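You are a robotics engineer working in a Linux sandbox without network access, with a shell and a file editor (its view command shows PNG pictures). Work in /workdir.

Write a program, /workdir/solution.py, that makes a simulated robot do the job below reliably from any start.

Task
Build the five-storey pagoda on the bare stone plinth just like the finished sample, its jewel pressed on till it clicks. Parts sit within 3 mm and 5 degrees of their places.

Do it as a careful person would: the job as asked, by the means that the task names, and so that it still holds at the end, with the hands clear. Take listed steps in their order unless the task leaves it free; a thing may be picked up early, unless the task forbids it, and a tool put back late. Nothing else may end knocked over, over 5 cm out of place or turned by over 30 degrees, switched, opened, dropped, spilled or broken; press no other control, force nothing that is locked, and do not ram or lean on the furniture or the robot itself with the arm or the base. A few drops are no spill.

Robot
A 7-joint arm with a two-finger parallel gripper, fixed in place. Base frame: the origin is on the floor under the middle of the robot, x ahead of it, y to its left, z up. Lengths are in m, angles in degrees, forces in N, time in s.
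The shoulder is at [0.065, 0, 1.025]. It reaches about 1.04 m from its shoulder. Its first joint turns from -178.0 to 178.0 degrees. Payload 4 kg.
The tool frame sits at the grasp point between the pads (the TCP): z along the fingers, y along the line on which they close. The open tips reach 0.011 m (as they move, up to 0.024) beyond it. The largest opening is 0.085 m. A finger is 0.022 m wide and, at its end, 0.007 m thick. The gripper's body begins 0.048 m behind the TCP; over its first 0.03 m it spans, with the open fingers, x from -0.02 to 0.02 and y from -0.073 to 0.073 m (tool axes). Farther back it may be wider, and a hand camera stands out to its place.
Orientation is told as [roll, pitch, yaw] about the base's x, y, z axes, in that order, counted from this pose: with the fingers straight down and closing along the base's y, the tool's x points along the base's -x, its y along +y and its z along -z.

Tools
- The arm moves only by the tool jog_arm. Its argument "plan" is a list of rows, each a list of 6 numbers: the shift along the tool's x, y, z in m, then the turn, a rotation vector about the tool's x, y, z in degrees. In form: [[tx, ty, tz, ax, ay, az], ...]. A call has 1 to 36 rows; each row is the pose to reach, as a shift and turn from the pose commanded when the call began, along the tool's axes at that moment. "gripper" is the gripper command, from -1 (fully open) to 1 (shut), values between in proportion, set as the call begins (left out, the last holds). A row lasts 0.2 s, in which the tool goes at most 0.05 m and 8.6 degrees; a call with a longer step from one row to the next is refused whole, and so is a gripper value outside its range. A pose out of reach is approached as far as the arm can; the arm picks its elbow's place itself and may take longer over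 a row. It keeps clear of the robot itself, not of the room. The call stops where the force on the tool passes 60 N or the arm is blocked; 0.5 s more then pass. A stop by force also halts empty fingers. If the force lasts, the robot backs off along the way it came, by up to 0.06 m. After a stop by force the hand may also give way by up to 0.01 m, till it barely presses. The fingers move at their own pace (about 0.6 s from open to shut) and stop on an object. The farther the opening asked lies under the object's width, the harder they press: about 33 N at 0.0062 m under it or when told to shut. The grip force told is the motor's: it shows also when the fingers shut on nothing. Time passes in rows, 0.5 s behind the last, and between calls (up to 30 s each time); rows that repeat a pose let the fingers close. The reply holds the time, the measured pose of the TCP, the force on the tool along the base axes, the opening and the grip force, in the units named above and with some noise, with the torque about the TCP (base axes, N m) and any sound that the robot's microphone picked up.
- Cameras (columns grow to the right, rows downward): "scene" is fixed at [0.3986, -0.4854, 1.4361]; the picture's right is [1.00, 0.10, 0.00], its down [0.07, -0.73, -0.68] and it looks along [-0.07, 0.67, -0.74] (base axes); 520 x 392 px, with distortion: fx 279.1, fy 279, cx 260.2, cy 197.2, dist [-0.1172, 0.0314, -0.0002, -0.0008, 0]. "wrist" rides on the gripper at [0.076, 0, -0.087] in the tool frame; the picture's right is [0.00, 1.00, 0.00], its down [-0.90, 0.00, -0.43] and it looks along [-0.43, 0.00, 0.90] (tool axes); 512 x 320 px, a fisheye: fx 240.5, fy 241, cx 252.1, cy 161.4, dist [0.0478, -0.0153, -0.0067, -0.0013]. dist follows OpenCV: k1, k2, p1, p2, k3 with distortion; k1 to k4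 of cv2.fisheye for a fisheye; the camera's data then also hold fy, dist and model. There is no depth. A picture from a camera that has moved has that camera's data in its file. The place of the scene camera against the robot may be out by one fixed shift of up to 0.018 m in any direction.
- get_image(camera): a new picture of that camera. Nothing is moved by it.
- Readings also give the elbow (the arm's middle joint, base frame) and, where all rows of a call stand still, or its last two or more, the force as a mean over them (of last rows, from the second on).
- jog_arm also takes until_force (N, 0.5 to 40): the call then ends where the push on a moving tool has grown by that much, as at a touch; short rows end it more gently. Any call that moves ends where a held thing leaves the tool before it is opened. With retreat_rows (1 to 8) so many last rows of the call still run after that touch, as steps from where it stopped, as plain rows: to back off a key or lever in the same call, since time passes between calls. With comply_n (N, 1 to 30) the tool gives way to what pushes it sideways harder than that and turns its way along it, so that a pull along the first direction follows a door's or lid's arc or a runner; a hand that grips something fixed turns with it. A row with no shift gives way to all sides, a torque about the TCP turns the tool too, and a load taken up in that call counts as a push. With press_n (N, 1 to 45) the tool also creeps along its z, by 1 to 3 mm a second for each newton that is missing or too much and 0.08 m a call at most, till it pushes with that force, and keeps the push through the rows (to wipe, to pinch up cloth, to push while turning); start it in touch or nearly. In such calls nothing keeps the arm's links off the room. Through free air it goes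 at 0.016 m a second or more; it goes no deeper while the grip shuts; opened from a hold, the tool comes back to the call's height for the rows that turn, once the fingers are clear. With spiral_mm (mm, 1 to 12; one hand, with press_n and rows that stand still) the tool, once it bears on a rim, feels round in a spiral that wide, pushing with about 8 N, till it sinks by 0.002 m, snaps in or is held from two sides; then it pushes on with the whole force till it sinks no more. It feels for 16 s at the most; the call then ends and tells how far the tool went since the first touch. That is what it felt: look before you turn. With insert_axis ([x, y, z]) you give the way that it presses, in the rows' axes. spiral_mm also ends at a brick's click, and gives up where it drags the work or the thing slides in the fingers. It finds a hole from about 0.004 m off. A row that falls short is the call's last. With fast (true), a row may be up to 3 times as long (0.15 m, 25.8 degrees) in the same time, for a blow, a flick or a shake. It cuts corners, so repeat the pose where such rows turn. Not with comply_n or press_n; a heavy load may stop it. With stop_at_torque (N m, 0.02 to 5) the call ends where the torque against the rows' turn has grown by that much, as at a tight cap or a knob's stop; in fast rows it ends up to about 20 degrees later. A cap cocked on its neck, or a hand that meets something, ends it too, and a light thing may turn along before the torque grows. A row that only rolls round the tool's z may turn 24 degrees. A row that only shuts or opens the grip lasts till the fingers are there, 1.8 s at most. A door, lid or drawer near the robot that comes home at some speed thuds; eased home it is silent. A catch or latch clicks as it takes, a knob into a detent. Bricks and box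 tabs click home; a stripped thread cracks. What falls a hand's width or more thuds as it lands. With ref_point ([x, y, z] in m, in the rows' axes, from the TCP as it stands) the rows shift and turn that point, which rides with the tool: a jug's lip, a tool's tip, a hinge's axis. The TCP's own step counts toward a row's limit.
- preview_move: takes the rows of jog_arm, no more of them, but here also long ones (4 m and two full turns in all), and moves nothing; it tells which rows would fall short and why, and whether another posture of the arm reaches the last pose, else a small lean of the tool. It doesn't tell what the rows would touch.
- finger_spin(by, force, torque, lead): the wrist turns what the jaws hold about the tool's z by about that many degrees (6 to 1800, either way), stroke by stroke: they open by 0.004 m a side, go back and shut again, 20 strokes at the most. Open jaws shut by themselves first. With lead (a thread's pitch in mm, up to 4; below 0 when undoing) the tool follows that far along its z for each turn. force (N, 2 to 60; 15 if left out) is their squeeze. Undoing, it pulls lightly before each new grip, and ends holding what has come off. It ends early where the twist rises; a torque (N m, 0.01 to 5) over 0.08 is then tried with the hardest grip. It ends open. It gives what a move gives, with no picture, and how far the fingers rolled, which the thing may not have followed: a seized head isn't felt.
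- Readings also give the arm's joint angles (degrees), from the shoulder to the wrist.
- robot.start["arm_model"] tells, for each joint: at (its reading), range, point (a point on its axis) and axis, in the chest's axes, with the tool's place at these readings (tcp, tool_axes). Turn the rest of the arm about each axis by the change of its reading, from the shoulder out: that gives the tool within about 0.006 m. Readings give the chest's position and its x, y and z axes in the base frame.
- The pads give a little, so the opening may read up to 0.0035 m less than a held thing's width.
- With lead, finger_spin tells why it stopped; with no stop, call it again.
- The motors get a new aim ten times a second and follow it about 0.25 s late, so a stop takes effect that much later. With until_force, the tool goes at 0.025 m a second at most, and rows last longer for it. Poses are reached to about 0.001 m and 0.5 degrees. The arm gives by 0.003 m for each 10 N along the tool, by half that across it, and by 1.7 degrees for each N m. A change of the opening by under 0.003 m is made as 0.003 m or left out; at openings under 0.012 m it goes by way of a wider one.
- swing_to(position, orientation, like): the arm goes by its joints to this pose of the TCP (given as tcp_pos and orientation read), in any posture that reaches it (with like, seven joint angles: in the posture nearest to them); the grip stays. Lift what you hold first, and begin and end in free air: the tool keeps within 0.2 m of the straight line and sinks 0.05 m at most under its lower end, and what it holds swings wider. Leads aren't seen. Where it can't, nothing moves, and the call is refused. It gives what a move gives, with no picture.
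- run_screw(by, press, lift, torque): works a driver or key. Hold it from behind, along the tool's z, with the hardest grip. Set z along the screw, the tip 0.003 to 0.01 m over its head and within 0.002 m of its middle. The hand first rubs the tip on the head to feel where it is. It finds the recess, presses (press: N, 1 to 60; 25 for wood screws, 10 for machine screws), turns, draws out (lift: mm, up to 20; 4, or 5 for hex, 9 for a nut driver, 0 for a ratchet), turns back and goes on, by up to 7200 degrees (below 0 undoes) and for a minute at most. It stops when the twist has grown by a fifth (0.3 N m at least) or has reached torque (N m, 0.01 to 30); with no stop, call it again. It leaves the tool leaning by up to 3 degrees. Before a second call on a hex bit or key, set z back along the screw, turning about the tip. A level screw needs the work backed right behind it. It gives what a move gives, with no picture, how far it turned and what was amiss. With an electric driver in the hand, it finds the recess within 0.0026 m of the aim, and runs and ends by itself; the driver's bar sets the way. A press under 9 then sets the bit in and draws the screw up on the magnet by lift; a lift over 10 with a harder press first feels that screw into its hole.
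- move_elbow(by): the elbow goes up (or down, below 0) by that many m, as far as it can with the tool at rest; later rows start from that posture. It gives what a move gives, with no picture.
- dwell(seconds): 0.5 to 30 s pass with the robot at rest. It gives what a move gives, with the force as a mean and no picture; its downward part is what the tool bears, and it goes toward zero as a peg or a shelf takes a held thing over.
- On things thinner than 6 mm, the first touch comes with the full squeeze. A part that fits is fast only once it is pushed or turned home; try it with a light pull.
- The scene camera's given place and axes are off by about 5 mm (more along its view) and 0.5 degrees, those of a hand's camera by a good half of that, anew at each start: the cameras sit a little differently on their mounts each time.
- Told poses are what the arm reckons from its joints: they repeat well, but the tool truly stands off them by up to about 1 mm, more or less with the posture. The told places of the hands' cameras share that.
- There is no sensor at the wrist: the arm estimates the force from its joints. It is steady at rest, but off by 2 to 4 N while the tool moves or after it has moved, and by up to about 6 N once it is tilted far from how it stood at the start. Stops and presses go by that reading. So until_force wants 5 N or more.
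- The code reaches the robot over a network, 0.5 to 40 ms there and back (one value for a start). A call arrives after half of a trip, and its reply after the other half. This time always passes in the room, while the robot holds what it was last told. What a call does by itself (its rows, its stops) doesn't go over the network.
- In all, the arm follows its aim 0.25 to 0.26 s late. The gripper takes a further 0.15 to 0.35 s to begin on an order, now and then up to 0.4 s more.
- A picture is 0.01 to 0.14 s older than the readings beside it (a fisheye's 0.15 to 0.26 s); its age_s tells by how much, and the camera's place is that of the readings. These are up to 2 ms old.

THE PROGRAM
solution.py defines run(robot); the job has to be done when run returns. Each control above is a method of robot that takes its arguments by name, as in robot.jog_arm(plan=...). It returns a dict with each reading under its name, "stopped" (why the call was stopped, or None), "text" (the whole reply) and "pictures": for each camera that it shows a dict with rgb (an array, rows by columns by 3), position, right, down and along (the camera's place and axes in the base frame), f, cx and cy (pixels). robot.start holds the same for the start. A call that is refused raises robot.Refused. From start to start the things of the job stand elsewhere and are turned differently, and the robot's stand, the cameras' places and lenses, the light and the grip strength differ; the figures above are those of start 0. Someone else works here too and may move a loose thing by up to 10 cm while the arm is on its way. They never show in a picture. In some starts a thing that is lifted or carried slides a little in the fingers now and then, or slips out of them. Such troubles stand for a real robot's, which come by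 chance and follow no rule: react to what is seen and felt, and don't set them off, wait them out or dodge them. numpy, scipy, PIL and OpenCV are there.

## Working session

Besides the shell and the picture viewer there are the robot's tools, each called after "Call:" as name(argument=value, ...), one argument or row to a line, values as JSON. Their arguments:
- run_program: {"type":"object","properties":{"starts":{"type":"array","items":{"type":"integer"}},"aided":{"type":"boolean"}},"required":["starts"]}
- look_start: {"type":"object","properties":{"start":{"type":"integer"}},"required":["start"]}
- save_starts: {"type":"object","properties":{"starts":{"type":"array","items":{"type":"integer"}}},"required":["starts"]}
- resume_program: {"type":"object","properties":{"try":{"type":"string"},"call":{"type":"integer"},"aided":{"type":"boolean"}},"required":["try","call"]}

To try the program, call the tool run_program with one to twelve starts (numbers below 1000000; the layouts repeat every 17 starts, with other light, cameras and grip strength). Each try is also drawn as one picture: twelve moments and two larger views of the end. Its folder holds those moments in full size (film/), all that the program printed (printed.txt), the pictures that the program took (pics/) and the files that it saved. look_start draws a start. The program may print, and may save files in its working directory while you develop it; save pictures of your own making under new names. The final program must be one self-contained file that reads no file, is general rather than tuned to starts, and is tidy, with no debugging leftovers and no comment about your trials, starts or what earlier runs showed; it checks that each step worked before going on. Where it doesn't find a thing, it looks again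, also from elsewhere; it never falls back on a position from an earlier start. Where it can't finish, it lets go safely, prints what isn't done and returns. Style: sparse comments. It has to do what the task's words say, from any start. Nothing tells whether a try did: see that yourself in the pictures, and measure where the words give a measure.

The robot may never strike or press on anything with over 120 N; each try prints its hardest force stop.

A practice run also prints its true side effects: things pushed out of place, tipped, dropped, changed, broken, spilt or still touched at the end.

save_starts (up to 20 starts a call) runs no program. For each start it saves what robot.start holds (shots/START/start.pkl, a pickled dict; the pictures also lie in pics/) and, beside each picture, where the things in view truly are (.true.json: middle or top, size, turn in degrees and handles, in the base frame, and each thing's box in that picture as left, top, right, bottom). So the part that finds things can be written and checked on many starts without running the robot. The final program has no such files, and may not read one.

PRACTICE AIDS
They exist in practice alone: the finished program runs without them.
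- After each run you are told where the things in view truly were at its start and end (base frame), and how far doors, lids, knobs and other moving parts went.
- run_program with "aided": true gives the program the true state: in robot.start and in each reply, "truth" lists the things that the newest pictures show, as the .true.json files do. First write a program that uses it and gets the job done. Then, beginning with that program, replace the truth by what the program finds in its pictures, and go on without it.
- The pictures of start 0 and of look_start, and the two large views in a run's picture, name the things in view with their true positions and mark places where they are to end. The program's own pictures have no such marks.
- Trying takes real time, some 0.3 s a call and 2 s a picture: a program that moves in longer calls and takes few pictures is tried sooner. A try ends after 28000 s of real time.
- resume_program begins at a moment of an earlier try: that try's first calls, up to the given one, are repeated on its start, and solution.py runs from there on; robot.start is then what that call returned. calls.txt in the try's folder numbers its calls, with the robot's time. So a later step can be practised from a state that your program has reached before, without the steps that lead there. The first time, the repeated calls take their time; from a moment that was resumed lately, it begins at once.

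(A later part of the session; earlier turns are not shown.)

```bash
cd /workdir && cat dev/p3a_hand.py dev/p3b_arm.py dev/p4_space.py
```

```text
# ---------------------------------------------------------------- the hand

FINGERS_DOWN = np.diag([-1.0, 1.0, -1.0])
FULL_OPENING = 0.085


def tip_reach(opening):
    """How far the tips stand beyond the TCP: the fingers swing on links."""
    link = 0.05715
    return 0.024 - link * (1 - np.sqrt(1 - (opening / 2 / link - 0.103) ** 2))


def hand_solids(tool, opening):
    """Convex solids around the fingers, their links and the palm."""
    half, tip = opening / 2 / MM, tip_reach(opening) / MM
    solids = [[(x, y, z) for x in (-39, 39) for y in (-45, 45) for z in (-73, -66)]]
    for side in (1, -1):
        for rings in (((12, half - 0.7, half + 8.5, tip + 1), (12, half - 0.7, half + 10, tip - 40)),
                      ((15, half + 5, half + 18, tip - 32), (21, half + 3, half + 33, tip - 56)),
                      ((21, half - 3, half + 33, tip - 45), (21, 4, half / 2 + 50, -66))):
            solids.append([(s * x, side * y, z) for x, y0, y1, z in rings for s in (1, -1) for y in (y0, y1)])
    return [apply(tool, np.array(solid, float) * MM) for solid in solids]


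def tool_frame(reading):
    turn = Rotation.from_euler("xyz", reading["orientation"], degrees=True).as_matrix()
    return frame(reading["tcp_pos"], turn @ FINGERS_DOWN)


def hand_spheres(opening):
    """Rows of x, y, z, radius in the tool frame: fingers, links, palm, wrist and camera."""
    half, tip = opening / 2 / MM, tip_reach(opening) / MM
    spheres = [(0, 0, -z, 48) for z in (110, 145, 185, 225, 265, 310)] + [(72, 0, -105, 34)]
    for side in (1, -1):
        spheres += [(x, side * (half + 4), tip - z, 4.5) for x in (-7, 7) for z in (5, 15, 28)]
        spheres += [(0, side * (half + 16), tip - 50, 20), (0, side * (half / 2 + 28), -62, 24)]
    return np.array(spheres) * MM


# ---------------------------------------------------------------- the arm

SHOULDER = np.array([0.063, 0.0, 1.025])
UPPER_ARM, FOREARM, WRIST = 0.4208, 0.3143, 0.3095


def unit(vectors):
    return vectors / np.linalg.norm(vectors, axis=-1, keepdims=True)


def azimuth(points):
    return np.degrees(np.arctan2(points[..., 1], points[..., 0] - SHOULDER[0]))


def hand_at(position, facing, tilt):
    """A tool pose. The camera stands out toward `facing`, and the fingers tilt that way."""
    return tools_of(np.r_[position, 0, tilt, facing][None])[0]


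def tools_of(stances):
    tools = np.tile(np.eye(4), (len(stances), 1, 1))
    turns = Rotation.from_euler("xyz", stances[:, 3:] - [0, 0, 180], degrees=True)
    tools[:, :3, :3], tools[:, :3, 3] = turns.as_matrix() @ FINGERS_DOWN, stances[:, :3]
    return tools


def stance_of(tool):
    """Position, roll, tilt and facing; the facing is wound so that the last joint stays in its range."""
    roll, tilt, yaw = Rotation.from_matrix(tool[:3, :3] @ FINGERS_DOWN).as_euler("xyz", degrees=True)
    outward = azimuth(tool[:3, 3])
    return np.r_[tool[:3, 3], roll, tilt, outward + wrap(yaw + 180 - outward)]


def shifted(T, shift):
    return frame(shift) @ T


def steps_between(start, end, step, turn):
    return max(np.linalg.norm(end[:3] - start[:3]) / step, np.linalg.norm(end[3:] - start[3:]) / turn)


def between(stances, step, turn):
    """Evenly spaced stances along straight legs, without the first."""
    legs = [np.linspace(a, b, int(steps_between(a, b, step, turn)) + 2)[1:] for a, b in zip(stances, stances[1:])]
    return np.concatenate(legs)


def posture(tools):
    """Wrists and elbows with the elbow up, and the ease of each pose: 1 is easy, below 0 out of reach."""
    wrist = tools[:, :3, 3] - WRIST * tools[:, :3, 2]
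    span, out = np.linalg.norm(wrist - SHOULDER, axis=1), unit(wrist - SHOULDER)
    along = np.minimum((UPPER_ARM ** 2 - FOREARM ** 2 + span ** 2) / (2 * span), UPPER_ARM)[:, None]
    elbow = SHOULDER + out * along + unit(UP - out * out[:, 2:]) * np.sqrt(UPPER_ARM ** 2 - along ** 2)
    x, y, z = np.einsum("ni,nij->jn", unit(wrist - elbow), tools[:, :3, :3])
    bend, twist = np.degrees(np.arccos(np.clip(z, -1, 1))), np.degrees(np.arctan2(y, x + 0.15))
    facing = np.degrees(np.arctan2(tools[:, 1, 0], tools[:, 0, 0]))
    sideways = np.maximum(np.abs(twist), np.abs(wrap(facing - azimuth(wrist))))
    margins = (0.724 - span) / 0.04, (span - 0.28) / 0.05, (110 - bend) / 12, (150 - sideways) / 50, 0.4 + bend / 35
    return wrist, elbow, np.minimum(np.min(margins, axis=0), 1)


class Arm:
    def __init__(self, robot):
        self.robot, self.reading = robot, robot.start
        self.dropped = False    # whether a thing has left the fingers since they last shut or opened

    @property
    def tool(self):
        return tool_frame(self.reading)

    @property
    def opening(self):
        return float(np.clip(self.reading["opening"], 0, FULL_OPENING))

    def jog(self, tools, **options):
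        """Runs one row for each pose and tells why the call stopped early, if it did."""
        steps = np.linalg.inv(self.tool) @ np.array(tools)
        turns = Rotation.from_matrix(steps[:, :3, :3]).as_rotvec(degrees=True)
        self.reading = self.robot.jog_arm(plan=np.c_[steps[:, :3, 3], turns].tolist(), **options)
        self.dropped |= "left the tool" in (self.reading["stopped"] or "")
        return self.reading["stopped"]

    def grip(self, opening):
        self.jog([self.tool] * 4, gripper=1 - 2 * min(opening, FULL_OPENING) / FULL_OPENING)
        self.dropped = False

    def follow(self, stances, step=0.03, turn=6.5):
        path = between([stance_of(self.tool), *stances], step, turn)
        before = path[-2] if len(path) > 1 else stance_of(self.tool)
        slowing = [path[-1] + (before - path[-1]) * share for share in (0.4, 0.1, 0, 0)]
        path = np.concatenate([path[:-1], slowing])
        for part in np.array_split(path, len(path) // 26 + 1):
            if self.jog(tools_of(part)):
                return self.reading["stopped"]
        return None

    def sweep(self, tool):
        """Goes round the shoulder to a pose at the same height and distance."""
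        here, there = stance_of(self.tool), stance_of(tool)
        arc = np.linspace(here, there, 8)[1:]
        radius = np.linalg.norm((there[:3] - SHOULDER)[:2])
        arc[:, :2] = SHOULDER[:2] + unit(arc[:, :2] - SHOULDER[:2]) * radius
        self.follow(arc)

    def unwind(self, tool):
        """Goes to a pose in free air and takes the posture with the elbow up."""
        *position, roll, tilt, facing = stance_of(tool).tolist()
        try:
            self.reading = self.robot.swing_to(position=position, orientation=[roll, tilt, wrap(facing - 180)],
                                               like=[facing, 10, 0, 100, 0, 55, 0])
        except self.robot.Refused:
            self.follow([stance_of(tool)])

    def feel(self, tool, force, step):
        """Goes straight to a pose, or till it is stopped twice at one place. Tells whether it was."""
        stop = None
        for _ in range(10):
            path = between([stance_of(self.tool), stance_of(tool)], step, 3)
            if not self.jog(tools_of(path[:36]), until_force=force):
                if len(path) <= 36:
                    return False
            elif self.dropped or stop is not None and np.linalg.norm(self.tool[:3, 3] - stop) < 1.2 * MM:
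                break
            else:
                stop = self.tool[:3, 3]
        return True


# ---------------------------------------------------------------- free space

def load_spheres(part, hold):
    """Spheres in the tool frame around the underside and the top of a part that is held at `hold`."""
    radius = max(part.half / 4, 6 * MM)
    marks = np.linspace(-1, 1, 5 if part.half > 0.02 else 2) * (part.half - radius / 2)
    centres = np.array([(x, y, radius) for x in marks for y in marks] + [(0, 0, part.height - radius)])
    return np.c_[apply(hold, centres), np.full(len(centres), radius)]


class Space:
    """What the arm has to keep clear of: parts, tall things on the table, and the scene camera."""

    def __init__(self, table, floor, ground, overhead, placed):
        self.table, self.floor, self.ground, self.overhead = table, floor, ground, overhead
        boxes = [(9, 9, 1, 0, 0, 0, 0)]
        for part, T in placed:
            base = footing(part, T)
            for _, vertices in posed(part, np.linalg.inv(base) @ T):
                low, high = vertices.min(axis=0), vertices.max(axis=0)
                boxes.append((*apply(base, (low + high) / 2)[:2], *base[:2, 0], *(high - low)[:2] / 2, base[2, 3] + high[2]))
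        self.boxes = np.array(boxes, np.float32).T

    def beside(self, points):
        """The squared level distances of points from each box."""
        x, y, cos, sin, half_x, half_y, _ = self.boxes
        dx, dy = points[..., :1] - x, points[..., 1:2] - y
        return (np.maximum(np.abs(dx * cos + dy * sin) - half_x, 0) ** 2
                + np.maximum(np.abs(dy * cos - dx * sin) - half_y, 0) ** 2)

    def clutter(self, points, radius):
        """0 over bare mat with room for a part of this radius, up to 1 over other things, 2 off the table."""
        scatter = 0.012 + 0.08 * np.maximum(points[..., 2] - self.table, 0)
        room = np.minimum(np.sqrt(self.beside(points).min(axis=-1)), self.ground.lookup(self.ground.room, points))
        overhang = radius / 2 + 2 * scatter - self.ground.inset(points)
        return np.clip((radius + scatter - room) / (2 * scatter), 0, 1) + np.clip(overhang / 0.025, 0, 2)

    def lane(self, start, goal, radius):
        """Places between two stances that lead over the bare mat as far as possible."""
        cells = self.ground.cells[::4, ::4].reshape(-1, 3)
        detour = sum(np.linalg.norm(cells[:, :2] - end[:2], axis=1) for end in (start, goal))
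        usable = ((self.ground.inset(cells) > 0.02) & (self.ground.lookup(self.ground.room, cells) > 0.07)
                  & (detour < np.linalg.norm((goal - start)[:2]) + 0.15))
        nodes = np.r_[[start[:3], goal[:3]], cells[usable]] * [1, 1, 0]
        lengths = np.linalg.norm(nodes[:, None] - nodes, axis=-1)
        clutter = self.clutter(nodes, radius)
        weights = lengths * (1 + 3 * (clutter[:, None] + clutter)) * np.where(lengths < 0.046, 1, 100)
        previous = dijkstra(weights + 1e-9, indices=1, return_predecessors=True)[1]
        path = [0]
        while path[-1] != 1:
            path.append(previous[path[-1]])
        return cv2.approxPolyDP(np.float32(nodes[path, None, :2]), 0.007, False)[:, 0]

    def gaps(self, tools, spheres):
        """The least distance from anything, for each tool pose."""
        wrist, elbow, _ = posture(tools)
        forearm = wrist[:, None] + (elbow - wrist)[:, None] * np.linspace(0.2, 1, 5)[:, None]
        centres = np.concatenate([spheres[:, :3] @ tools[:, :3, :3].transpose(0, 2, 1) + tools[:, None, :3, 3],
                                  forearm], axis=1).astype(np.float32)
        gap = np.sqrt((self.beside(centres) + np.maximum(centres[..., 2:] - self.boxes[6], 0) ** 2).min(axis=-1))
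        gap = np.minimum(gap, self.ground.distance(centres, self.table))
        gap = np.minimum(gap, np.linalg.norm(centres - self.overhead, axis=-1) - 0.06)
        radii = np.r_[spheres[:, 3], [0.06] * 5]
        return (np.minimum(gap, centres[..., 2] - self.floor + 0.014 * (radii < 0.015)) - radii).min(axis=1)

    def cost(self, tools, spheres, margin=0.015):
        """For each pose: 0 if it is easy and clear, over 100 if it is out of reach or touches something."""
        tools = np.array(tools)
        gap, ease = self.gaps(tools, spheres), posture(tools)[2]
        return (4 * np.maximum(1 - gap / margin, 0) ** 2 + 100 * (gap < 0)
                + 2 * (1 - ease) ** 2 + 300 * (ease < 0))

    def ways(self, start, goal, lane):
        """Ways between two stances: straight, over the top, drawn toward the robot, or along a lane."""
        def inward(stance, pull, height):
            return np.r_[stance[:2] - heading(azimuth(stance))[:2] * pull, max(stance[2], height), stance[3:]]

        yield [start, goal]
        for height in self.table + np.array([0.04, 0.07, 0.09, 0.11, 0.15, 0.2, 0.26, 0.32, 0.38, 0.42]):
            for pulls in ((0, 0), (0, 0.07), (0.07, 0), (0.07, 0.07), (0, 0.14), (0.14, 0), (0.14, 0.14), (0.22, 0.22)):
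                first, last = inward(start, pulls[0], height), inward(goal, pulls[1], height)
                yield [start, first, last, goal]
                if abs(first[2] - last[2]) > 0.03:
                    low, high = (first, last) if first[2] < last[2] else (last, first)
                    yield [start, first, np.r_[low[:2], high[2], low[3:]], last, goal]
            if lane is not None:
                run = np.r_[0, np.cumsum(np.linalg.norm(np.diff(lane, axis=0), axis=1) + 1e-6)]
                level = max(height, min(start[2], goal[2]))
                for turned_by in (1, 0.5):
                    angles = start[3:] + np.outer(np.minimum(run / run[-1] / turned_by, 1), (goal - start)[3:])
                    yield [start, *np.c_[lane, np.full(len(lane), level), angles], goal]

    def route(self, start, goal, spheres, load_radius=None):
        """The corners of a short, clear way between two stances. A load goes low and over the bare mat."""
        def effort(way):
            length = sum(steps_between(a, b, 0.1, 60) for a, b in zip(way, way[1:]))
            if load_radius is None:
                return length
            path = between(way, 0.02, 12)
            return length + (0.6 * self.clutter(path, load_radius) + path[:, 2] - self.table).sum()

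        ways = list(self.ways(start, goal, None if load_radius is None else self.lane(start, goal, load_radius)))
        efforts = [effort(way) for way in ways]
        ends = self.cost(tools_of(np.array([start, goal])), spheres, 0.03)
        best, least = None, min(efforts) + 70
        for k in np.argsort(efforts):
            if efforts[k] > least:
                break
            path = between(ways[k], 0.012, 6)
            near = [np.exp(-(np.linalg.norm(path[:, :3] - end[:3], axis=1) / 0.04) ** 4) for end in (start, goal)]
            costs = np.maximum(self.cost(tools_of(path), spheres, 0.03) - ends @ near, 0)
            total = efforts[k] + costs.max() + 0.2 * costs.sum()
            if total < least:
                best, least = ways[k], total
        if best is None:
            raise Setback("no clear way for the arm")
        if load_radius is not None: print("   carry", len(best), "z %.3f" % (best[1][2] - self.table), "clutter %.1f/%d" % (self.clutter(between(best, 0.02, 12), load_radius).sum(), len(between(best, 0.02, 12))))  # DBG
        return best[1:]
```

```bash
cd /workdir && cat dev/p5_find.py dev/p6_bench.py
```

```text
# ---------------------------------------------------------------- finding things

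class Ground:
    """A map of the table top: the bare mat, its borders, and where tall things stand."""
    CELL, HALF, TALL = 0.005, 1.2, 0.34

    def __init__(self, views, table):
        marks = np.arange(-self.HALF, self.HALF, self.CELL)
        self.cells = np.stack(np.meshgrid(marks, marks, [table], indexing="ij"), axis=-1)[:, :, 0]
        self.bare, self.seen = np.zeros((2, len(marks), len(marks)), bool)
        for view in views:
            pixels = view.project(self.cells)
            shown = view.inside(pixels) & (np.linalg.norm(self.cells - view.eye, axis=-1) < 2 * (view.eye[2] - table))
            u, v = np.round(pixels[shown]).astype(int).T
            self.bare[shown] |= view.mat[v, u]
            self.seen[shown] |= ~view.covered()[v, u]
        labels = ndimage.label(grow(self.bare, 2))[0]
        if not labels.any():
            raise Trouble("the table was not seen")
        self.bare &= labels == 1 + np.bincount(labels.ravel())[1:].argmax()
        points = self.cells[self.bare]
        angles = azimuth(points.mean(axis=0)) + np.arange(-45, 45, 0.25)
        depths = np.array([heading(angle) for angle in angles]) @ points.T
        self.facing = angles[np.argmin(depths.mean(axis=1) - np.percentile(depths, 2, axis=1))]
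        self.out, self.across = heading(self.facing), heading(self.facing + 90)
        self.near = np.percentile(points @ self.out, 2) - 0.005
        self.ends = np.percentile(points @ self.across, [0.3, 99.7]) + [-0.003, 0.003]
        self.mark_tall([])

    def inset(self, points):
        """How far points lie inside the front and the ends of the mat."""
        side = points[..., :3] @ self.across
        return np.min([points[..., :3] @ self.out - self.near, side - self.ends[0], self.ends[1] - side], axis=0)

    def mark_tall(self, discs):
        """Takes for tall what hides the mat from the back on, but for these (place, radius) discs."""
        depth = self.cells @ self.out - self.near
        hidden = (self.inset(self.cells) > 0.015) & ~self.bare & (self.seen | (depth > 0.2))
        for place, radius in discs:
            hidden &= np.linalg.norm((self.cells - place)[..., :2], axis=-1) > radius
        labels = ndimage.label(~grow(~hidden, 4))[0]
        tall = grow(np.isin(labels, labels[depth > 0.45]) & (labels > 0), 6) & hidden
        self.room = (ndimage.distance_transform_edt(~tall) - ndimage.distance_transform_edt(tall)) * self.CELL

    def lookup(self, layer, points):
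        index = np.clip(np.round((points[..., :2] + self.HALF) / self.CELL).astype(int), 0, len(layer) - 1)
        return layer[index[..., 0], index[..., 1]]

    def distance(self, points, table):
        """From the tall things, which narrow a little as they rise."""
        height = points[..., 2] - table
        aside = np.maximum(self.lookup(self.room, points) + 0.09 * np.minimum(height, self.TALL), 0)
        return np.hypot(aside, np.maximum(height - self.TALL, 0))

    def open_share(self, place, radius):
        ring = place + np.array([heading(a) for a in range(0, 360, 10)]) * radius
        return self.lookup(self.bare, ring)[self.inset(ring) > 0].mean()


@dataclass
class Spot:
    """A coloured patch on the table."""
    view: View
    mask: np.ndarray
    colour: int
    place: np.ndarray
    doubt: float        # below 1 if it was seen whole and from near by
    other_views: tuple = ()


def spots_in(views, ground, table, known):
    """The patches that no known part accounts for, each in its best view."""
    spots = []
    for view in views:
        below = view.on_level(view.pixels, table)
        blind = view.covered()
        free = (ground.inset(below) > 0.006) & ~blind & ~grow(view.paint([(1, solid) for solid in known]), 3)
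        for colour in (RED, GREEN, WARM):
            patches = ndimage.binary_fill_holes(~grow(~grow((view.colour == colour) & free, 1), 1))
            labels, count = ndimage.label(patches)
            for label in np.flatnonzero(np.bincount(labels.ravel())[1:] > 25) + 1:
                mask = labels == label
                place = view.on_level(view.pixels[mask].mean(axis=0), table + 0.018)
                distance = np.linalg.norm(place - view.eye)
                size = np.sqrt(mask.sum()) * distance / view.focus[0]
                if not 0.009 < size < 0.13 or np.linalg.norm(place - SHOULDER) > 1.05 or ground.inset(place) < 0.008:
                    continue
                if colour == RED:
                    mask = cv2.fillConvexPoly(np.uint8(mask), cv2.convexHull(np.int32(view.pixels[mask])), 1) > 0
                free &= ~grow(mask, 1)
                cut = (grow(mask, 2) & blind).any()
                if max(ground.open_share(place, radius) for radius in (0.03, 0.05, 0.09)) > 0.4:
                    doubt = distance ** 2 / (view.eye[2] - table) / 0.36 + cut
                    spots.append(Spot(view, mask, colour, place, doubt))
    best = []
    for spot in sorted(spots, key=lambda spot: spot.doubt):
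        if not any(other.view is not spot.view and covers(other, spot) for other in best):
            best.append(spot)
    return best


def covers(better, spot):
    """Whether a spot is only another sight of a better one."""
    points = spot.view.on_level(spot.view.pixels[spot.mask], spot.place[2])
    pixels = better.view.project(points)
    u, v = np.clip(np.round(pixels).astype(int), 0, better.view.size - 1).T
    return np.linalg.norm(better.place - spot.place) < 0.02 or grow(better.mask, 3)[v, u].mean() > 0.3


def shape_of(view, part, T):
    return view.paint([(COLOUR[material] != NEUTRAL, solid) for material, solid in posed(part, T)]) > 0


def filled_share(view, part, T, others):
    """How much of a part's shape shows colour; 1 if the shape is mostly hidden."""
    shape = shape_of(view, part, T)
    shown = shape & ~view.covered(others)
    return (view.colour[shown] != NEUTRAL).mean() if shown.sum() > 0.5 * shape.sum() else 1.0


def overlap(a, b):
    return (a & b).sum() / max((a | b).sum(), 1)


def slack(part, shift, turn, rise=0.01):
    """How far an upright part may be off, in mm and degrees."""
    return spread(shift, shift, rise, 0.01, 0.01, turn if part.square else 0.01)


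def fit_on_table(views, part, T, shift, reaches):
    """Slides and turns a part on the table, whichever way up it is."""
    base = footing(part, T)
    rest = np.linalg.inv(base) @ T
    sigma = spread(shift, shift, 0.5, 0.01, 0.01, 3 * shift) if 45 < lean_of(T) < 135 else slack(part, shift, 2 * shift)
    found = fit(views, posed(part, rest), base, sigma, reaches)
    return Fit(found.pose @ rest, found.quality, found.sought)


def match(spot, part, table, rest):
    """How well a part that rests in this way explains a spot, from 0 to 1, and its pose."""
    view, shown = spot.view, ~spot.view.covered()

    def centred(yaw):
        T = upright([*spot.place[:2], table], yaw) @ rest
        shape = shape_of(view, part, T)
        return shifted(T, spot.place - view.on_level(view.pixels[shape].mean(axis=0), spot.place[2]))

    colour = next(COLOUR[material] for material, _ in part.layers if COLOUR[material] != NEUTRAL)
    size = shape_of(view, part, upright([*spot.place[:2], table], 0) @ rest).sum()
    if colour != spot.colour or not 0.45 < size / spot.mask.sum() < 1.9:
        return 0, None
    on_side = 45 < lean_of(rest) < 135
    yaws = range(0, 360 if on_side else 90 if part.square else 1, 15)
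    best = max(yaws, key=lambda yaw: overlap(shape_of(view, part, centred(yaw)), spot.mask))
    fits = [fit_on_table([view, *spot.other_views], part, centred(yaw), 5, (4, 3, 2.5, 2))
            for yaw in [best] + [best + 180] * on_side]
    found = max(fits, key=lambda found: found.quality)
    score = (found.quality + overlap(shape_of(view, part, found.pose) & shown, spot.mask)) / 2
    if colour == WARM and (np.percentile(view.yellow[spot.mask], 70) > 0.62) != (part.layers[-1][0] == "gold"):
        score *= 0.7
    if spot.other_views: print("   match", part.name, "%.2f q %.2f" % (score, found.quality), "lean %.0f" % lean_of(rest), show(footing(part, found.pose)))  # DBG
    return score - lean_of(rest) / 6000, found.pose


def identify(spots, parts, table):
    """The poses of the parts that were found among the spots. Spots with a second view may be fallen parts."""
    if not spots or not parts:
        return {}
    matches = [[max((match(spot, part, table, rest) for rest in [np.eye(4)] + part.fallen() * bool(spot.other_views)),
                    key=lambda result: result[0]) for part in parts] for spot in spots]
    scores = np.array([[score for score, _ in row] for row in matches])
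    pairs = zip(*linear_sum_assignment(np.maximum(scores - 0.5, 0), maximize=True))
    return {parts[k]: matches[i][k][1] for i, k in pairs if scores[i, k] > 0.55}


def calibrate(views, poses, table):
    """Finds how the camera sits on the hand, and the table's height, from many sights of the square parts."""
    parts = [part for part in poses if part.kind in ("plinth", "roof", "storey")]
    sights = [(i, k) for i, view in enumerate(views) for k, part in enumerate(parts)
              if np.linalg.norm(poses[part][:3, 3] - view.eye) < 0.3]
    sigma = np.r_[spread(3, 3, 3, 0.4, 0.4, 0.4), 0.01, [0.01, 0.01, 0.1] * len(parts), [0.3 * MM] * 3 * len(views)]

    def pose(x, i, k):
        dx, dy, turn = x[7 + 3 * k:10 + 3 * k]
        sway = x[7 + 3 * len(parts):].reshape(-1, 3)[i]
        T = poses[parts[k]]
        return upright(np.r_[T[:2, 3] + [dx, dy], table + x[6]] + sway, yaw_of(T) + np.degrees(turn))

    def misfit(x):
        for view in views:
            view.remount(x[:6])
        return np.concatenate([e.misfit(pose(x, i, k)) for e, (i, k) in zip(edges, sights)]) * 0.4

    x = np.zeros(len(sigma))
    for reach in (9, 6, 4, 2.5, 2):
        for view in views:
            view.remount(x[:6])
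        edges = [Edges(views[i], parts[k].layers, pose(x, i, k), reach, (), views[i].covered()) for i, k in sights]
        x = settle(misfit, x, sigma, reach / 10)
    print("calib", x[:7] * 1000, "rms", np.median(np.abs(misfit(x))) / 0.4, len(sights), "sway", x[7 + 3 * len(parts):].std() * 1000)  # DBG
    return x[:6], table + x[6]


# ---------------------------------------------------------------- the workbench

def near_any(place, others):
    return any(np.linalg.norm(place - other) < 0.03 for other in others)


@dataclass
class Load:
    """A part in the fingers."""
    part: Part
    width: float
    origin: np.ndarray          # the tool's pose when it was taken
    hold: np.ndarray            # its pose in the tool frame
    sight: np.ndarray = None    # the same, as the camera makes it out
    quality: float = 0          # of that sight


class Bench:
    """Knows where everything is, keeps that up to date, and moves the arm clear of it."""

    def __init__(self, robot):
        self.robot, self.arm = robot, Arm(robot)
        self.scene = robot.start["pictures"]["scene"]
        self.table, self.mount = TABLE_GUESS, np.zeros(6)
        self.tint = self.ground = None
        self.poses = {}         # of the parts that stand on the table or on the tower
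        self.built = []
        self.load = None
        self.hint = None        # where a lost part is likely to be
        self.strays = []        # places of patches that are no part
        self.tower_views = []   # taken since the last part went on
        self.tower_in_doubt = False

    def space(self, without=()):
        all_known = len(self.poses) + (self.load is not None) == len(KIT)
        floor = self.table + (0.002 if all_known else 0.085)
        placed = [(part, T) for part, T in self.poses.items() if part not in without]
        return Space(self.table, floor, self.ground, np.array(self.scene["position"]), placed)

    def spheres(self):
        hand = hand_spheres(self.arm.opening)
        return hand if self.load is None else np.r_[hand, load_spheres(self.load.part, self.load.hold)]

    def solids(self, parts):
        return [solid for part in parts if part in self.poses for _, solid in posed(part, self.poses[part])]

    def check_grip(self):
        if self.load is not None and (self.arm.dropped or self.arm.opening < self.load.width - 0.004):
            raise Setback(f"the {self.load.part.name} slipped out")

    def move(self, way, step=0.03):
        stopped = self.arm.follow(way, step)
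        print("   go", np.array(way[-1]), len(way), self.arm.reading["joint angles"], stopped or "")  # DBG
        self.check_grip()
        if stopped or steps_between(stance_of(self.arm.tool), way[-1], 0.006, 3) > 1:
            raise Setback("the arm did not arrive")

    def go(self, tool):
        radius = None if self.load is None else 1.1 * self.load.part.half
        self.move(self.space().route(stance_of(self.arm.tool), stance_of(tool), self.spheres(), radius))

    def picture(self):
        return self.robot.get_image(camera="wrist")["pictures"]["wrist"], hand_solids(self.arm.tool, self.arm.opening)

    def look(self):
        picture, hand = self.picture()
        return View(picture, self.tint, self.mount, hand)

    def look_at(self, place, standoff=0.1, turn=0, tilt=5):
        """Takes a picture of a place from an easy, clear pose near the one asked for."""
        tools, wishes = [], []
        for swing, slope, extra in product(range(-120, 121, 20), range(0, 51, 10), (0, 0.03, 0.07, 0.13, 0.2)):
            tool = hand_at(place, azimuth(place) + swing, slope)
            tools.append(tool @ frame([-0.015, 0, -standoff - extra]))
            wishes.append(abs(swing - turn) / 80 + abs(slope - tilt) / 25 + extra / 0.04)
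        costs = self.space().cost(tools, self.spheres(), 0.03) + wishes
        if costs.min() > 100:
            raise Setback("no clear viewpoint")
        self.go(tools[costs.argmin()])
        view = self.look()
        if standoff <= 0.1:
            view.aim = place
        return view

    def find_table(self):
        """Turns to the table and gives the first views of it."""
        def overview(facing):
            return hand_at(SHOULDER + heading(facing) * 0.45 + UP * 0.03, facing, 25)

        arm, along = self.arm, np.array(self.scene["along"])
        facing = azimuth(arm.tool[:3, 3])
        arm.follow([stance_of(shifted(arm.tool, UP * max(0, 1.06 - arm.tool[2, 3])))])
        arm.grip(FULL_OPENING)
        arm.unwind(overview(facing))
        aim = azimuth(self.scene["position"] + along * (self.table - self.scene["position"][2]) / along[2])
        for turn in (0, 40, -40, 80, -80):
            arm.sweep(overview(aim + turn))
            picture, hand = self.picture()
            self.tint = mat_tint([picture["rgb"]])
            if self.tint is not None:
                views = [View(picture, self.tint, self.mount, hand)]
                facing = Ground(views, self.table).facing
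                for side in (0, -25, 25):
                    arm.sweep(overview(facing + side))
                    views.append(self.look())
                return views
        raise Trouble("the table was not found")

    def survey(self):
        wide = self.find_table()
        self.ground = Ground(wide, self.table)
        self.ground.mark_tall([(spot.place, 0.05) for spot in spots_in(wide, self.ground, self.table, [])])
        views = list(wide)
        self.sort_out(views)
        self.search(PLINTH)
        plinth = self.poses[PLINTH][:3, 3] + UP * 0.02
        for turn, tilt in ((90, 0), (40, 30), (-40, 30), (-90, 0)):
            views.append(self.look_at(plinth, 0.09, turn, tilt))
        self.mount, self.table = calibrate(views[len(wide):], self.poses, self.table)
        for view in views:
            view.remount(self.mount)
        self.ground, self.poses = Ground(views, self.table), {}
        self.sort_out(views)
        self.ground.mark_tall([(T[:3, 3], part.radius) for part, T in self.poses.items()])
        for part in KIT:
            self.search(part)
        self.ground.mark_tall([(T[:3, 3], part.radius) for part, T in self.poses.items()])
        self.built = [PLINTH]

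    def sort_out(self, views):
        """Looks closely at each patch that no known part accounts for, and notes which part it is."""
        visited = [view.aim for view in views if view.aim is not None]
        while True:
            spots = spots_in(views, self.ground, self.table, self.solids(KIT))
            unclear = [spot.place for spot in spots if spot.doubt > 1 and not near_any(spot.place, visited)]
            if not unclear:
                break
            visited.append(min(unclear, key=lambda place: np.linalg.norm(place - self.arm.tool[:3, 3])))
            with suppress(Setback):
                views.append(self.look_at(visited[-1]))
        clear = [spot for spot in spots if spot.doubt < 1.4]
        if self.built and len(self.poses) > len(KIT) - 4:
            for spot in clear:
                with suppress(Setback):
                    spot.other_views = [self.look_at(spot.place, 0.07, turn, 0) for turn in (-50, 50)]
        found = identify(clear, [part for part in KIT if part not in self.poses], self.table)
        self.poses.update(found)
        print("  sorted", len(views), len(spots), len(clear), [p.name for p in found])  # DBG

    def search(self, part):
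        """Looks for a part where it was lost, then all over the table from changing viewpoints."""
        ground = self.ground
        stations = [ground.out * (ground.near + 0.13) + ground.across * side + UP * self.table
                    for side in np.linspace(ground.ends[0] + 0.2, ground.ends[1] - 0.2, 4)]
        rounds = [([self.hint], 0.17, 0)] if self.hint is not None else []
        for places, standoff, turn in rounds + [(stations, 0.2, 0), (stations[::-1], 0.16, 50), (stations, 0.16, -50)]:
            if part in self.poses:
                return
            views = []
            for place in places:
                with suppress(Setback):
                    views.append(self.look_at(place, standoff, turn, 15))
                    self.forget_moved(views[-1])
            self.sort_out(views)
        if part not in self.poses:
            raise Trouble(f"the {part.name} was not found on the table")

    def forget_moved(self, view):
        """Strikes off the loose parts whose places are in plain view and empty."""
        for part in [part for part in self.poses if part not in self.built]:
            T = self.poses[part]
            if np.linalg.norm(T[:3, 3] - view.eye) > 0.4 or not view.inside(view.project(T[:3, 3]), 25):
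                continue
            if filled_share(view, part, T, self.solids(other for other in KIT if other is not part)) < 0.35:
                print("  moved", part.name)  # DBG
                self.hint = self.poses.pop(part)[:3, 3]

    def check_surroundings(self, part, view):
        """Strikes off all loose parts if something new stands near this one."""
        place = self.poses[part][:3, 3]
        for spot in spots_in([view], self.ground, self.table, self.solids(KIT)):
            print("  stray", spot.place, spot.mask.sum(), spot.doubt)  # DBG
            if np.linalg.norm(spot.place - place) < part.radius + 0.08 and not near_any(spot.place, self.strays):
                self.strays.append(spot.place)
                self.poses, self.hint = {known: self.poses[known] for known in self.built}, None
                raise Setback(f"something new stands near the {part.name}")
```

```bash
cd /workdir && cat dev/p7_job.py
```

```text
# ---------------------------------------------------------------- building

def grip_at(part, T, facing, tilt):
    """The tool pose that holds a part with the lowest corner of the pads at its floor."""
    tool = hand_at([0, 0, 0], facing, tilt)
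    behind = max(4, 11 - 12 * np.sin(np.radians(tilt))) * MM
    corner = T[:3, 3] + UP * part.floor - heading(facing) * behind
    return shifted(tool, corner + tool[:3, 0] * 11 * MM - tool[:3, 2] * tip_reach(part.grip))


def grip_facings(part, T):
    return yaw_of(T) + part.grip_turn + np.arange(0, 360, 90 if part.square else 15)


def turning_grip(part, T, facing, tilt, end_tilt):
    """The deepest grip that clears the table at both tilts, and the TCP's height over it at the second."""
    tool, end = hand_at([0, 0, 0], facing, tilt), hand_at([0, 0, 0], facing, end_tilt)
    corners = apply(tool, np.array([(x * MM, 0, tip_reach(2 * part.half)) for x in (-11, 11)]))
    vertices = np.concatenate([solid for _, solid in posed(part, T)])
    ups = UP, apply(tool @ np.linalg.inv(end), UP)
    heights = [1.8 * MM - (corners @ up).min() for up in ups]
    levels = [(vertices @ up).min() + height for up, height in zip(ups, heights)]
    return shifted(tool, np.linalg.solve([*ups, tool[:3, 1]], [*levels, T[:3, 3] @ tool[:3, 1]])), heights[1]


class Builder(Bench):
    HOVER = 0.078

    def seat(self):
        """Where the next part belongs, and how far it has to be lowered over the top of the tower."""
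        below = self.built[-1]
        position = apply(self.poses[below], UP * below.rise)
        top = max(solid[:, 2].max() for solid in self.solids(self.built))
        return upright(position, yaw_of(self.poses[PLINTH])), top - position[2]

    def plan_grip(self, part):
        """The tilt, the facings on the table and on the tower, and the opening that suit both ends best."""
        seat, depth = self.seat()
        ends = (self.poses[part], self.space([part]), self.HOVER), (seat, self.space([part, *self.built]), depth + 0.02)
        plans = []
        for tilt, spare in product(range(0, 57, 7), (0.02, 0.01)):
            spheres, total, facings = hand_spheres(part.grip + spare), tilt / 20 + 0.01 / spare, []
            for T, space, rise in ends:
                options = grip_facings(part, T)
                tools = [grip_at(part, T, facing, tilt) for facing in options]
                costs = sum(space.cost([shifted(tool, UP * rise * share) for tool in tools], spheres) for share in (0, 1))
                costs += np.abs(wrap(options - azimuth(T[:3, 3]))) / 150
                total += costs.min()
                facings.append(options[costs.argmin()])
            plans.append((total, tilt, *facings, part.grip + spare))
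        print("  plan", np.array(min(plans)))  # DBG
        if min(plans)[0] > 250:
            raise Trouble(f"the hand cannot get at the {part.name}")
        return min(plans)[1:]

    def lost(self, part, why):
        self.hint = self.poses.pop(part)[:3, 3]
        return Setback(f"the {part.name} {why}")

    def recheck(self, part, view, shift):
        """Refines a loose part's pose, or strikes it off if it is no longer there."""
        found = fit_on_table([view], part, self.poses[part], shift, (2 + shift, 3, 2))
        filled = filled_share(view, part, found.pose, self.solids(other for other in KIT if other is not part))
        print("  fit", show(footing(part, found.pose)), "%.2f %.2f" % (found.quality, filled), found.sought)  # DBG
        if found.quality < 0.4 or filled < 0.6:
            raise self.lost(part, "is not where it was")
        self.poses[part] = found.pose

    def take(self, part, grip, width, opening):
        """Shuts the fingers on a loose part. The grip is the tool's pose in the part's frame."""
        arm = self.arm

        def above(height):
            return shifted(self.poses[part] @ grip, UP * height)

        self.go(above(self.HOVER))
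        view = self.look()
        self.recheck(part, view, 4)
        self.forget_moved(view)
        self.check_surroundings(part, view)
        arm.grip(opening)
        self.move([stance_of(above(self.HOVER - 0.012))])
        if arm.feel(above(0.008), 8, 0.005) or arm.feel(above(0), 8, 0.003) and (arm.tool - above(0))[2, 3] > 0.002:
            raise self.lost(part, "has something in the fingers' way")
        report(arm, "down", above(0))  # DBG
        self.recheck(part, self.look(), 2)
        arm.grip(0)
        report(arm, "shut")  # DBG
        if abs(arm.opening - width) > 0.003:
            raise self.lost(part, "was not gripped")
        tool, T = arm.tool, self.poses.pop(part)
        hold = np.linalg.inv(grip)
        hold[:3, 3] = apply(np.linalg.inv(tool), T[:3, 3]) * [1, 0, 1]
        self.load = Load(part, width, tool, hold)

    def pick(self, part):
        """Takes an upright part off the table and gives the yaw that it is to be placed with."""
        tilt, facing, place_facing, opening = self.plan_grip(part)
        T = self.poses[part]
        self.take(part, np.linalg.inv(T) @ grip_at(part, T, facing, tilt), part.grip, opening)
        load, tool = self.load, self.arm.tool
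        sight = fit([self.look()], part.layers, tool @ load.hold, spread(1, 1, 1, 1, 1, 0.5), (4, 2.5, 2))
        load.sight, load.quality = np.linalg.inv(tool) @ sight.pose, sight.quality
        print("  sight", show(np.linalg.inv(load.hold) @ load.sight), "%.2f" % sight.quality, sight.sought)  # DBG
        self.move([stance_of(shifted(tool, UP * 0.03))], 0.012)
        return place_facing - facing + yaw_of(T)

    def plan_turn(self, part):
        """The tool poses that take a fallen part and set it down a quarter turn nearer to upright.

        Where there is no room for that, they only move it into the open with its top away from the robot."""
        T, space = self.poses[part], self.space([part])
        base, lean = footing(part, T), lean_of(T)
        spheres = hand_spheres(2 * part.half + 0.014)
        places = self.ground.cells[::8, ::8].reshape(-1, 3) * [1, 1, 0] + UP * self.table
        places = places[(space.clutter(places, part.half + 0.035) == 0) & (np.linalg.norm(places - SHOULDER, axis=1) < 0.78)]
        places = places[np.argsort(np.linalg.norm(places - base[:3, 3], axis=1))[:60]]
        ends = np.array([(*place, 0, 0, azimuth(place) + swing) for place in places for swing in range(-80, 81, 20)])
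        if not len(ends):
            raise Trouble(f"there is no room to stand the {part.name} up")
        travel = np.linalg.norm(ends[:, :3] - base[:3, 3], axis=1) * 4
        plans = []
        for aside, tilt in product(range(0, 360, 90 if lean > 135 else 180), (-25, -15, -5, 10, 25, 40, 60, 70)):
            facing, way = yaw_of(base) + aside, -1 if aside == 180 and lean < 135 else 1
            for turn, wish in ((min(lean, 180 - lean / 2), 0), (min(lean, 180 - lean / 2) - 12, 0.7), (0, 12)):
                grip, height = turning_grip(part, T, facing, tilt, tilt + way * (turn or 60))
                if not -30 < tilt + way * turn < 76:
                    continue
                stances = ends + [0, 0, height if turn else grip[2, 3] - self.table, 0, tilt + way * turn, 0]
                costs = space.cost(tools_of(stances), spheres) + travel
                if not turn:
                    costs += np.abs(wrap(stances[:, 5] - aside - azimuth(stances))) / 30
                start = space.cost([grip, shifted(grip, UP * self.HOVER)], spheres).sum() + max(-tilt, 0) / 20
                plans.append((start + wish + costs.min(), grip, tools_of(stances)[costs.argmin()]))
        cost, grip, end = min(plans, key=lambda plan: plan[0])
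        print("  turn plan %.1f" % cost, stance_of(grip), stance_of(end))  # DBG
        if cost > 100:
            raise Trouble(f"the hand cannot get at the fallen {part.name}")
        return grip, end

    def stand_up(self, part):
        grip, end = self.plan_turn(part)
        self.take(part, np.linalg.inv(self.poses[part]) @ grip, 2 * part.half, 2 * part.half + 0.014)
        self.move([stance_of(shifted(self.arm.tool, UP * 0.04))], 0.012)
        self.set_down(end)
        self.free_hand()

    def check_hold(self):
        """Looks at the part in the fingers, allows for a slide, and gives the view."""
        load, tool = self.load, self.arm.tool
        part = load.part
        self.check_grip()
        view = self.look()
        pads = upright(apply(tool @ load.hold, UP * (part.floor + 0.006)), stance_of(tool)[5])
        layers = posed(part, np.linalg.inv(pads) @ tool @ load.sight)
        fits = []
        for drop in np.r_[0, np.arange(0.003, part.height - part.floor, 0.003)]:
            fits.append(fit([view], layers, shifted(pads, -UP * drop), spread(0.03, 0.3, 2, 0.03, 1, 0.03), (4, 2.5, 2)))
            if fits[-1].quality > 0.85 * load.quality:
                break
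        best = max(fits, key=lambda found: found.quality)
        slide = (pads - best.pose)[2, 3]
        print("  hold slide %.1f lean %.1f" % (slide * 1000, lean_of(best.pose)), "%.2f/%.2f" % (best.quality, load.quality), len(fits), self.arm.opening)  # DBG
        if abs(slide) > 0.0015 and best.quality > 0.6 * load.quality:
            lower = np.linalg.inv(tool) @ shifted(tool, -UP * slide)
            load.hold, load.sight = lower @ load.hold, lower @ load.sight
        if best.quality < 0.5 * load.quality and part.height > 0.02 and part.kind != "roof" or lean_of(best.pose) > 4:
            raise Setback(f"the {part.name} turned in the fingers")
        return view

    def measure_top(self, views, shift=3):
        """Refines the pose of the tower's top (one part, or the mast with what is on it), if it is seen."""
        start = min(len(self.built) - 1, KIT.index(MAST))
        top = self.built[start:]
        base = self.poses[top[0]]
        layers = [layer for part in top for layer in posed(part, np.linalg.inv(base) @ self.poses[part])]
        beneath = [layer for part in self.built[max(0, start - 4):start] for layer in posed(part, self.poses[part])]
        sigma = spread(shift, shift, 0.5, 0.5, 0.5, 0.01) if top[0] is MAST else slack(top[0], shift, shift, 1)
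        found = fit(views, layers, base, sigma, (2 * shift, 4, 2.5, 2), beneath)
        print("  top", show(found.pose), "%.2f" % found.quality, found.sought, "was", show(base))  # DBG
        if found.quality < 0.4:
            return False
        for part in top:
            self.poses[part] = found.pose @ np.linalg.inv(base) @ self.poses[part]
        return True

    def sight_tower(self, part, tool):
        """Brings the part beside the tower, over the bare mat, and checks both from there."""
        space, facing, here = self.space(), stance_of(tool)[5], self.arm.tool[:3, 3]
        options = list(product(range(70, 291, 20), np.arange(0.05, 0.12, 0.015), (0, 0.03)))
        tools = np.array([shifted(tool, heading(facing + side) * (part.half + gap) + UP * rise) for side, gap, rise in options])
        wishes = [2 * (abs(side - 180) < 25) + 12 * gap + 20 * rise for side, gap, rise in options]
        costs = (space.cost(tools, self.spheres(), 0.03) + 3 * space.clutter(tools[:, :3, 3], 1.1 * part.half)
                 + 8 * np.linalg.norm((tools[:, :3, 3] - here)[:, :2], axis=1) + wishes)
        print("  station", options[costs.argmin()], "%.1f" % costs.min())  # DBG
        self.go(tools[costs.argmin()])
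        view = self.check_hold()
        view.load = [solid for _, solid in posed(part, self.arm.tool @ self.load.hold)]
        before = self.poses[self.built[-1]]
        if not self.measure_top([view]):
            self.tower_in_doubt = True
            raise Setback("the top of the tower was not seen in its place")
        if np.linalg.norm((self.poses[self.built[-1]] - before)[:2, 3]) > 0.0025:
            self.tower_views = []
        self.tower_views.append(view)
        self.measure_top(self.tower_views)

    def check_tower(self):
        """Looks at the part that has just been let go."""
        tool = self.arm.tool
        self.tower_views = []
        for aside in (0.06, -0.06) if MAST in self.built else (0,):
            if aside:
                self.go(tool @ frame([0, aside, 0]))
            self.tower_views.append(self.look())
        self.tower_in_doubt = not self.measure_top(self.tower_views)

    def aim_for(self, part):
        """The next seat, drawn toward the plinth's axis as far as the joint's play allows."""
        seat, depth = self.seat()
        if part.kind in ("bead", "jewel"):
            seat[:2, 3] = apply(self.poses[MAST], UP * MAST.height)[:2]
            return seat, depth
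        off_axis = (self.poses[PLINTH] - seat)[:3, 3] * [1, 1, 0]
        play = (0.9 if part.kind == "roof" else 0.25) * MM
        return shifted(seat, off_axis * min(1, play / (np.linalg.norm(off_axis) + 1e-9))), depth

    def lower(self, target):
        """Feels down to a pose, going where the chamfers lead. Gives the height that is left."""
        arm, aim = self.arm, target
        for force in (6, 10, 14):
            arm.feel(shifted(aim, -UP * 0.004), force, 0.002)
            report(arm, "in", target)  # DBG
            left = arm.tool[2, 3] - target[2, 3]
            if left < 0.002 or self.load.part is JEWEL:
                break
            aim = shifted(arm.tool, -UP * left)
        return left

    def place(self, part, yaw):
        arm = self.arm
        quarter = yaw - yaw_of(self.poses[PLINTH])

        def tool_for(seat):
            return upright(seat[:3, 3], yaw_of(seat) + quarter) @ np.linalg.inv(self.load.hold)

        for _ in range(3):
            seat, depth = self.seat()
            self.sight_tower(part, shifted(tool_for(seat), UP * (depth + 0.02)))
            seat, depth = self.aim_for(part)
            target = tool_for(seat)
            self.move([stance_of(shifted(target, UP * (depth + 0.018)))])
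            self.move([stance_of(shifted(target, UP * (depth + 0.007)))], 0.005)
            report(arm, "entry", shifted(target, UP * (depth + 0.007)))  # DBG
            left = self.lower(target)
            self.check_grip()
            if part is JEWEL:  # DBG
                for force in (10, 15, 20, 25, 30, 35, 40):  # DBG
                    arm.feel(shifted(arm.tool, -UP * 0.02), force, 0.001)  # DBG
                    report(arm, "press %d" % force, target)  # DBG
                    if "click" in arm.reading["text"]:  # DBG
                        print(arm.reading)  # DBG
                        break  # DBG
                break  # DBG
            if left < 0.0028:
                break
            arm.follow([stance_of(shifted(arm.tool, UP * (depth + 0.015)))], 0.01)
        else:
            raise Setback(f"the {part.name} did not go on")
        T = arm.tool @ self.load.hold
        self.poses[part], self.load = upright([*T[:2, 3], seat[2, 3]], yaw_of(T)), None
        self.built.append(part)
        arm.grip(part.grip + 0.016)
        arm.follow([stance_of(shifted(arm.tool, UP * (max(depth, part.height) + 0.025)))], 0.012)
        arm.grip(FULL_OPENING)
        self.check_tower()

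    def inspect_tower(self):
        """Looks at the tower's top from both sides. A top part that is gone is struck off."""
        top = self.built[-1]
        place = apply(self.poses[top], UP * top.height)
        self.tower_views = views = [self.look_at(place, 0.05, turn, 0) for turn in (-50, 50)]
        self.tower_in_doubt = False
        if self.measure_top(views, shift=5):
            return
        self.built.pop()
        if self.built and not self.measure_top(views):
            self.built.append(top)
            raise Trouble("the tower is not as it was built")
        raise self.lost(top, "is not in its place")

    def set_down(self, tool):
        """Sets the held part on the table, with the tool at about this pose, and lets go."""
        arm = self.arm
        self.go(shifted(tool, UP * 0.045))
        arm.feel(shifted(tool, -UP * 0.004), 6, 0.003)
        report(arm, "set down", tool)  # DBG
        self.hint, self.load = np.r_[arm.tool[:2, 3], self.table], None

    def free_hand(self):
        """Puts back what is still held, opens the fingers and lifts them clear."""
        arm = self.arm
        if self.load is not None:
            try:
                self.check_grip()
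                self.set_down(self.load.origin)
            except Setback:
                self.hint, self.load = np.r_[arm.tool[:2, 3], self.table], None
        if arm.reading["gripper_force"] > 5:
            arm.grip(arm.opening + 0.016)
        arm.follow([stance_of(shifted(arm.tool, UP * max(0.02, self.table + 0.125 - arm.tool[2, 3])))], 0.015)
        arm.grip(FULL_OPENING)

    def next_step(self):
        if self.tower_in_doubt:
            self.inspect_tower()
        for part in KIT[len(self.built):]:
            self.search(part)
        self.built = self.built or [PLINTH]
        part = KIT[len(self.built)]
        self.robot.snapshot(self)  # DBG
        print("==", part.name, self.arm.reading["t"])  # DBG
        if lean_of(self.poses[part]) > 45:
            self.stand_up(part)
            raise Setback(f"the {part.name} had fallen over")
        self.place(part, self.pick(part))

    def build(self):
        self.survey()
        for part, T in self.poses.items():  # DBG
            print("   ", part.name, show(T))  # DBG
        setbacks = Counter()
        while len(self.built) < len(KIT):
            try:
                self.next_step()
            except Setback as setback:
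                setbacks[len(self.built)] += 1
                if setbacks[len(self.built)] > 5:  # DBG
                    raise Trouble(setback) from None  # DBG
                if setbacks[len(self.built)] > 8:
                    raise Trouble(setback) from None
                print(f"Trying again: {setback}.")
                self.free_hand()


def run(robot):
    robot = Recorder(robot)  # DBG
    builder = Builder(robot)
    try:
        builder.build()
    except (Trouble, Setback, robot.Refused) as trouble:
        print(f"Stopped: {trouble}.")
    finally:  # DBG
        robot.save(builder)  # DBG
```

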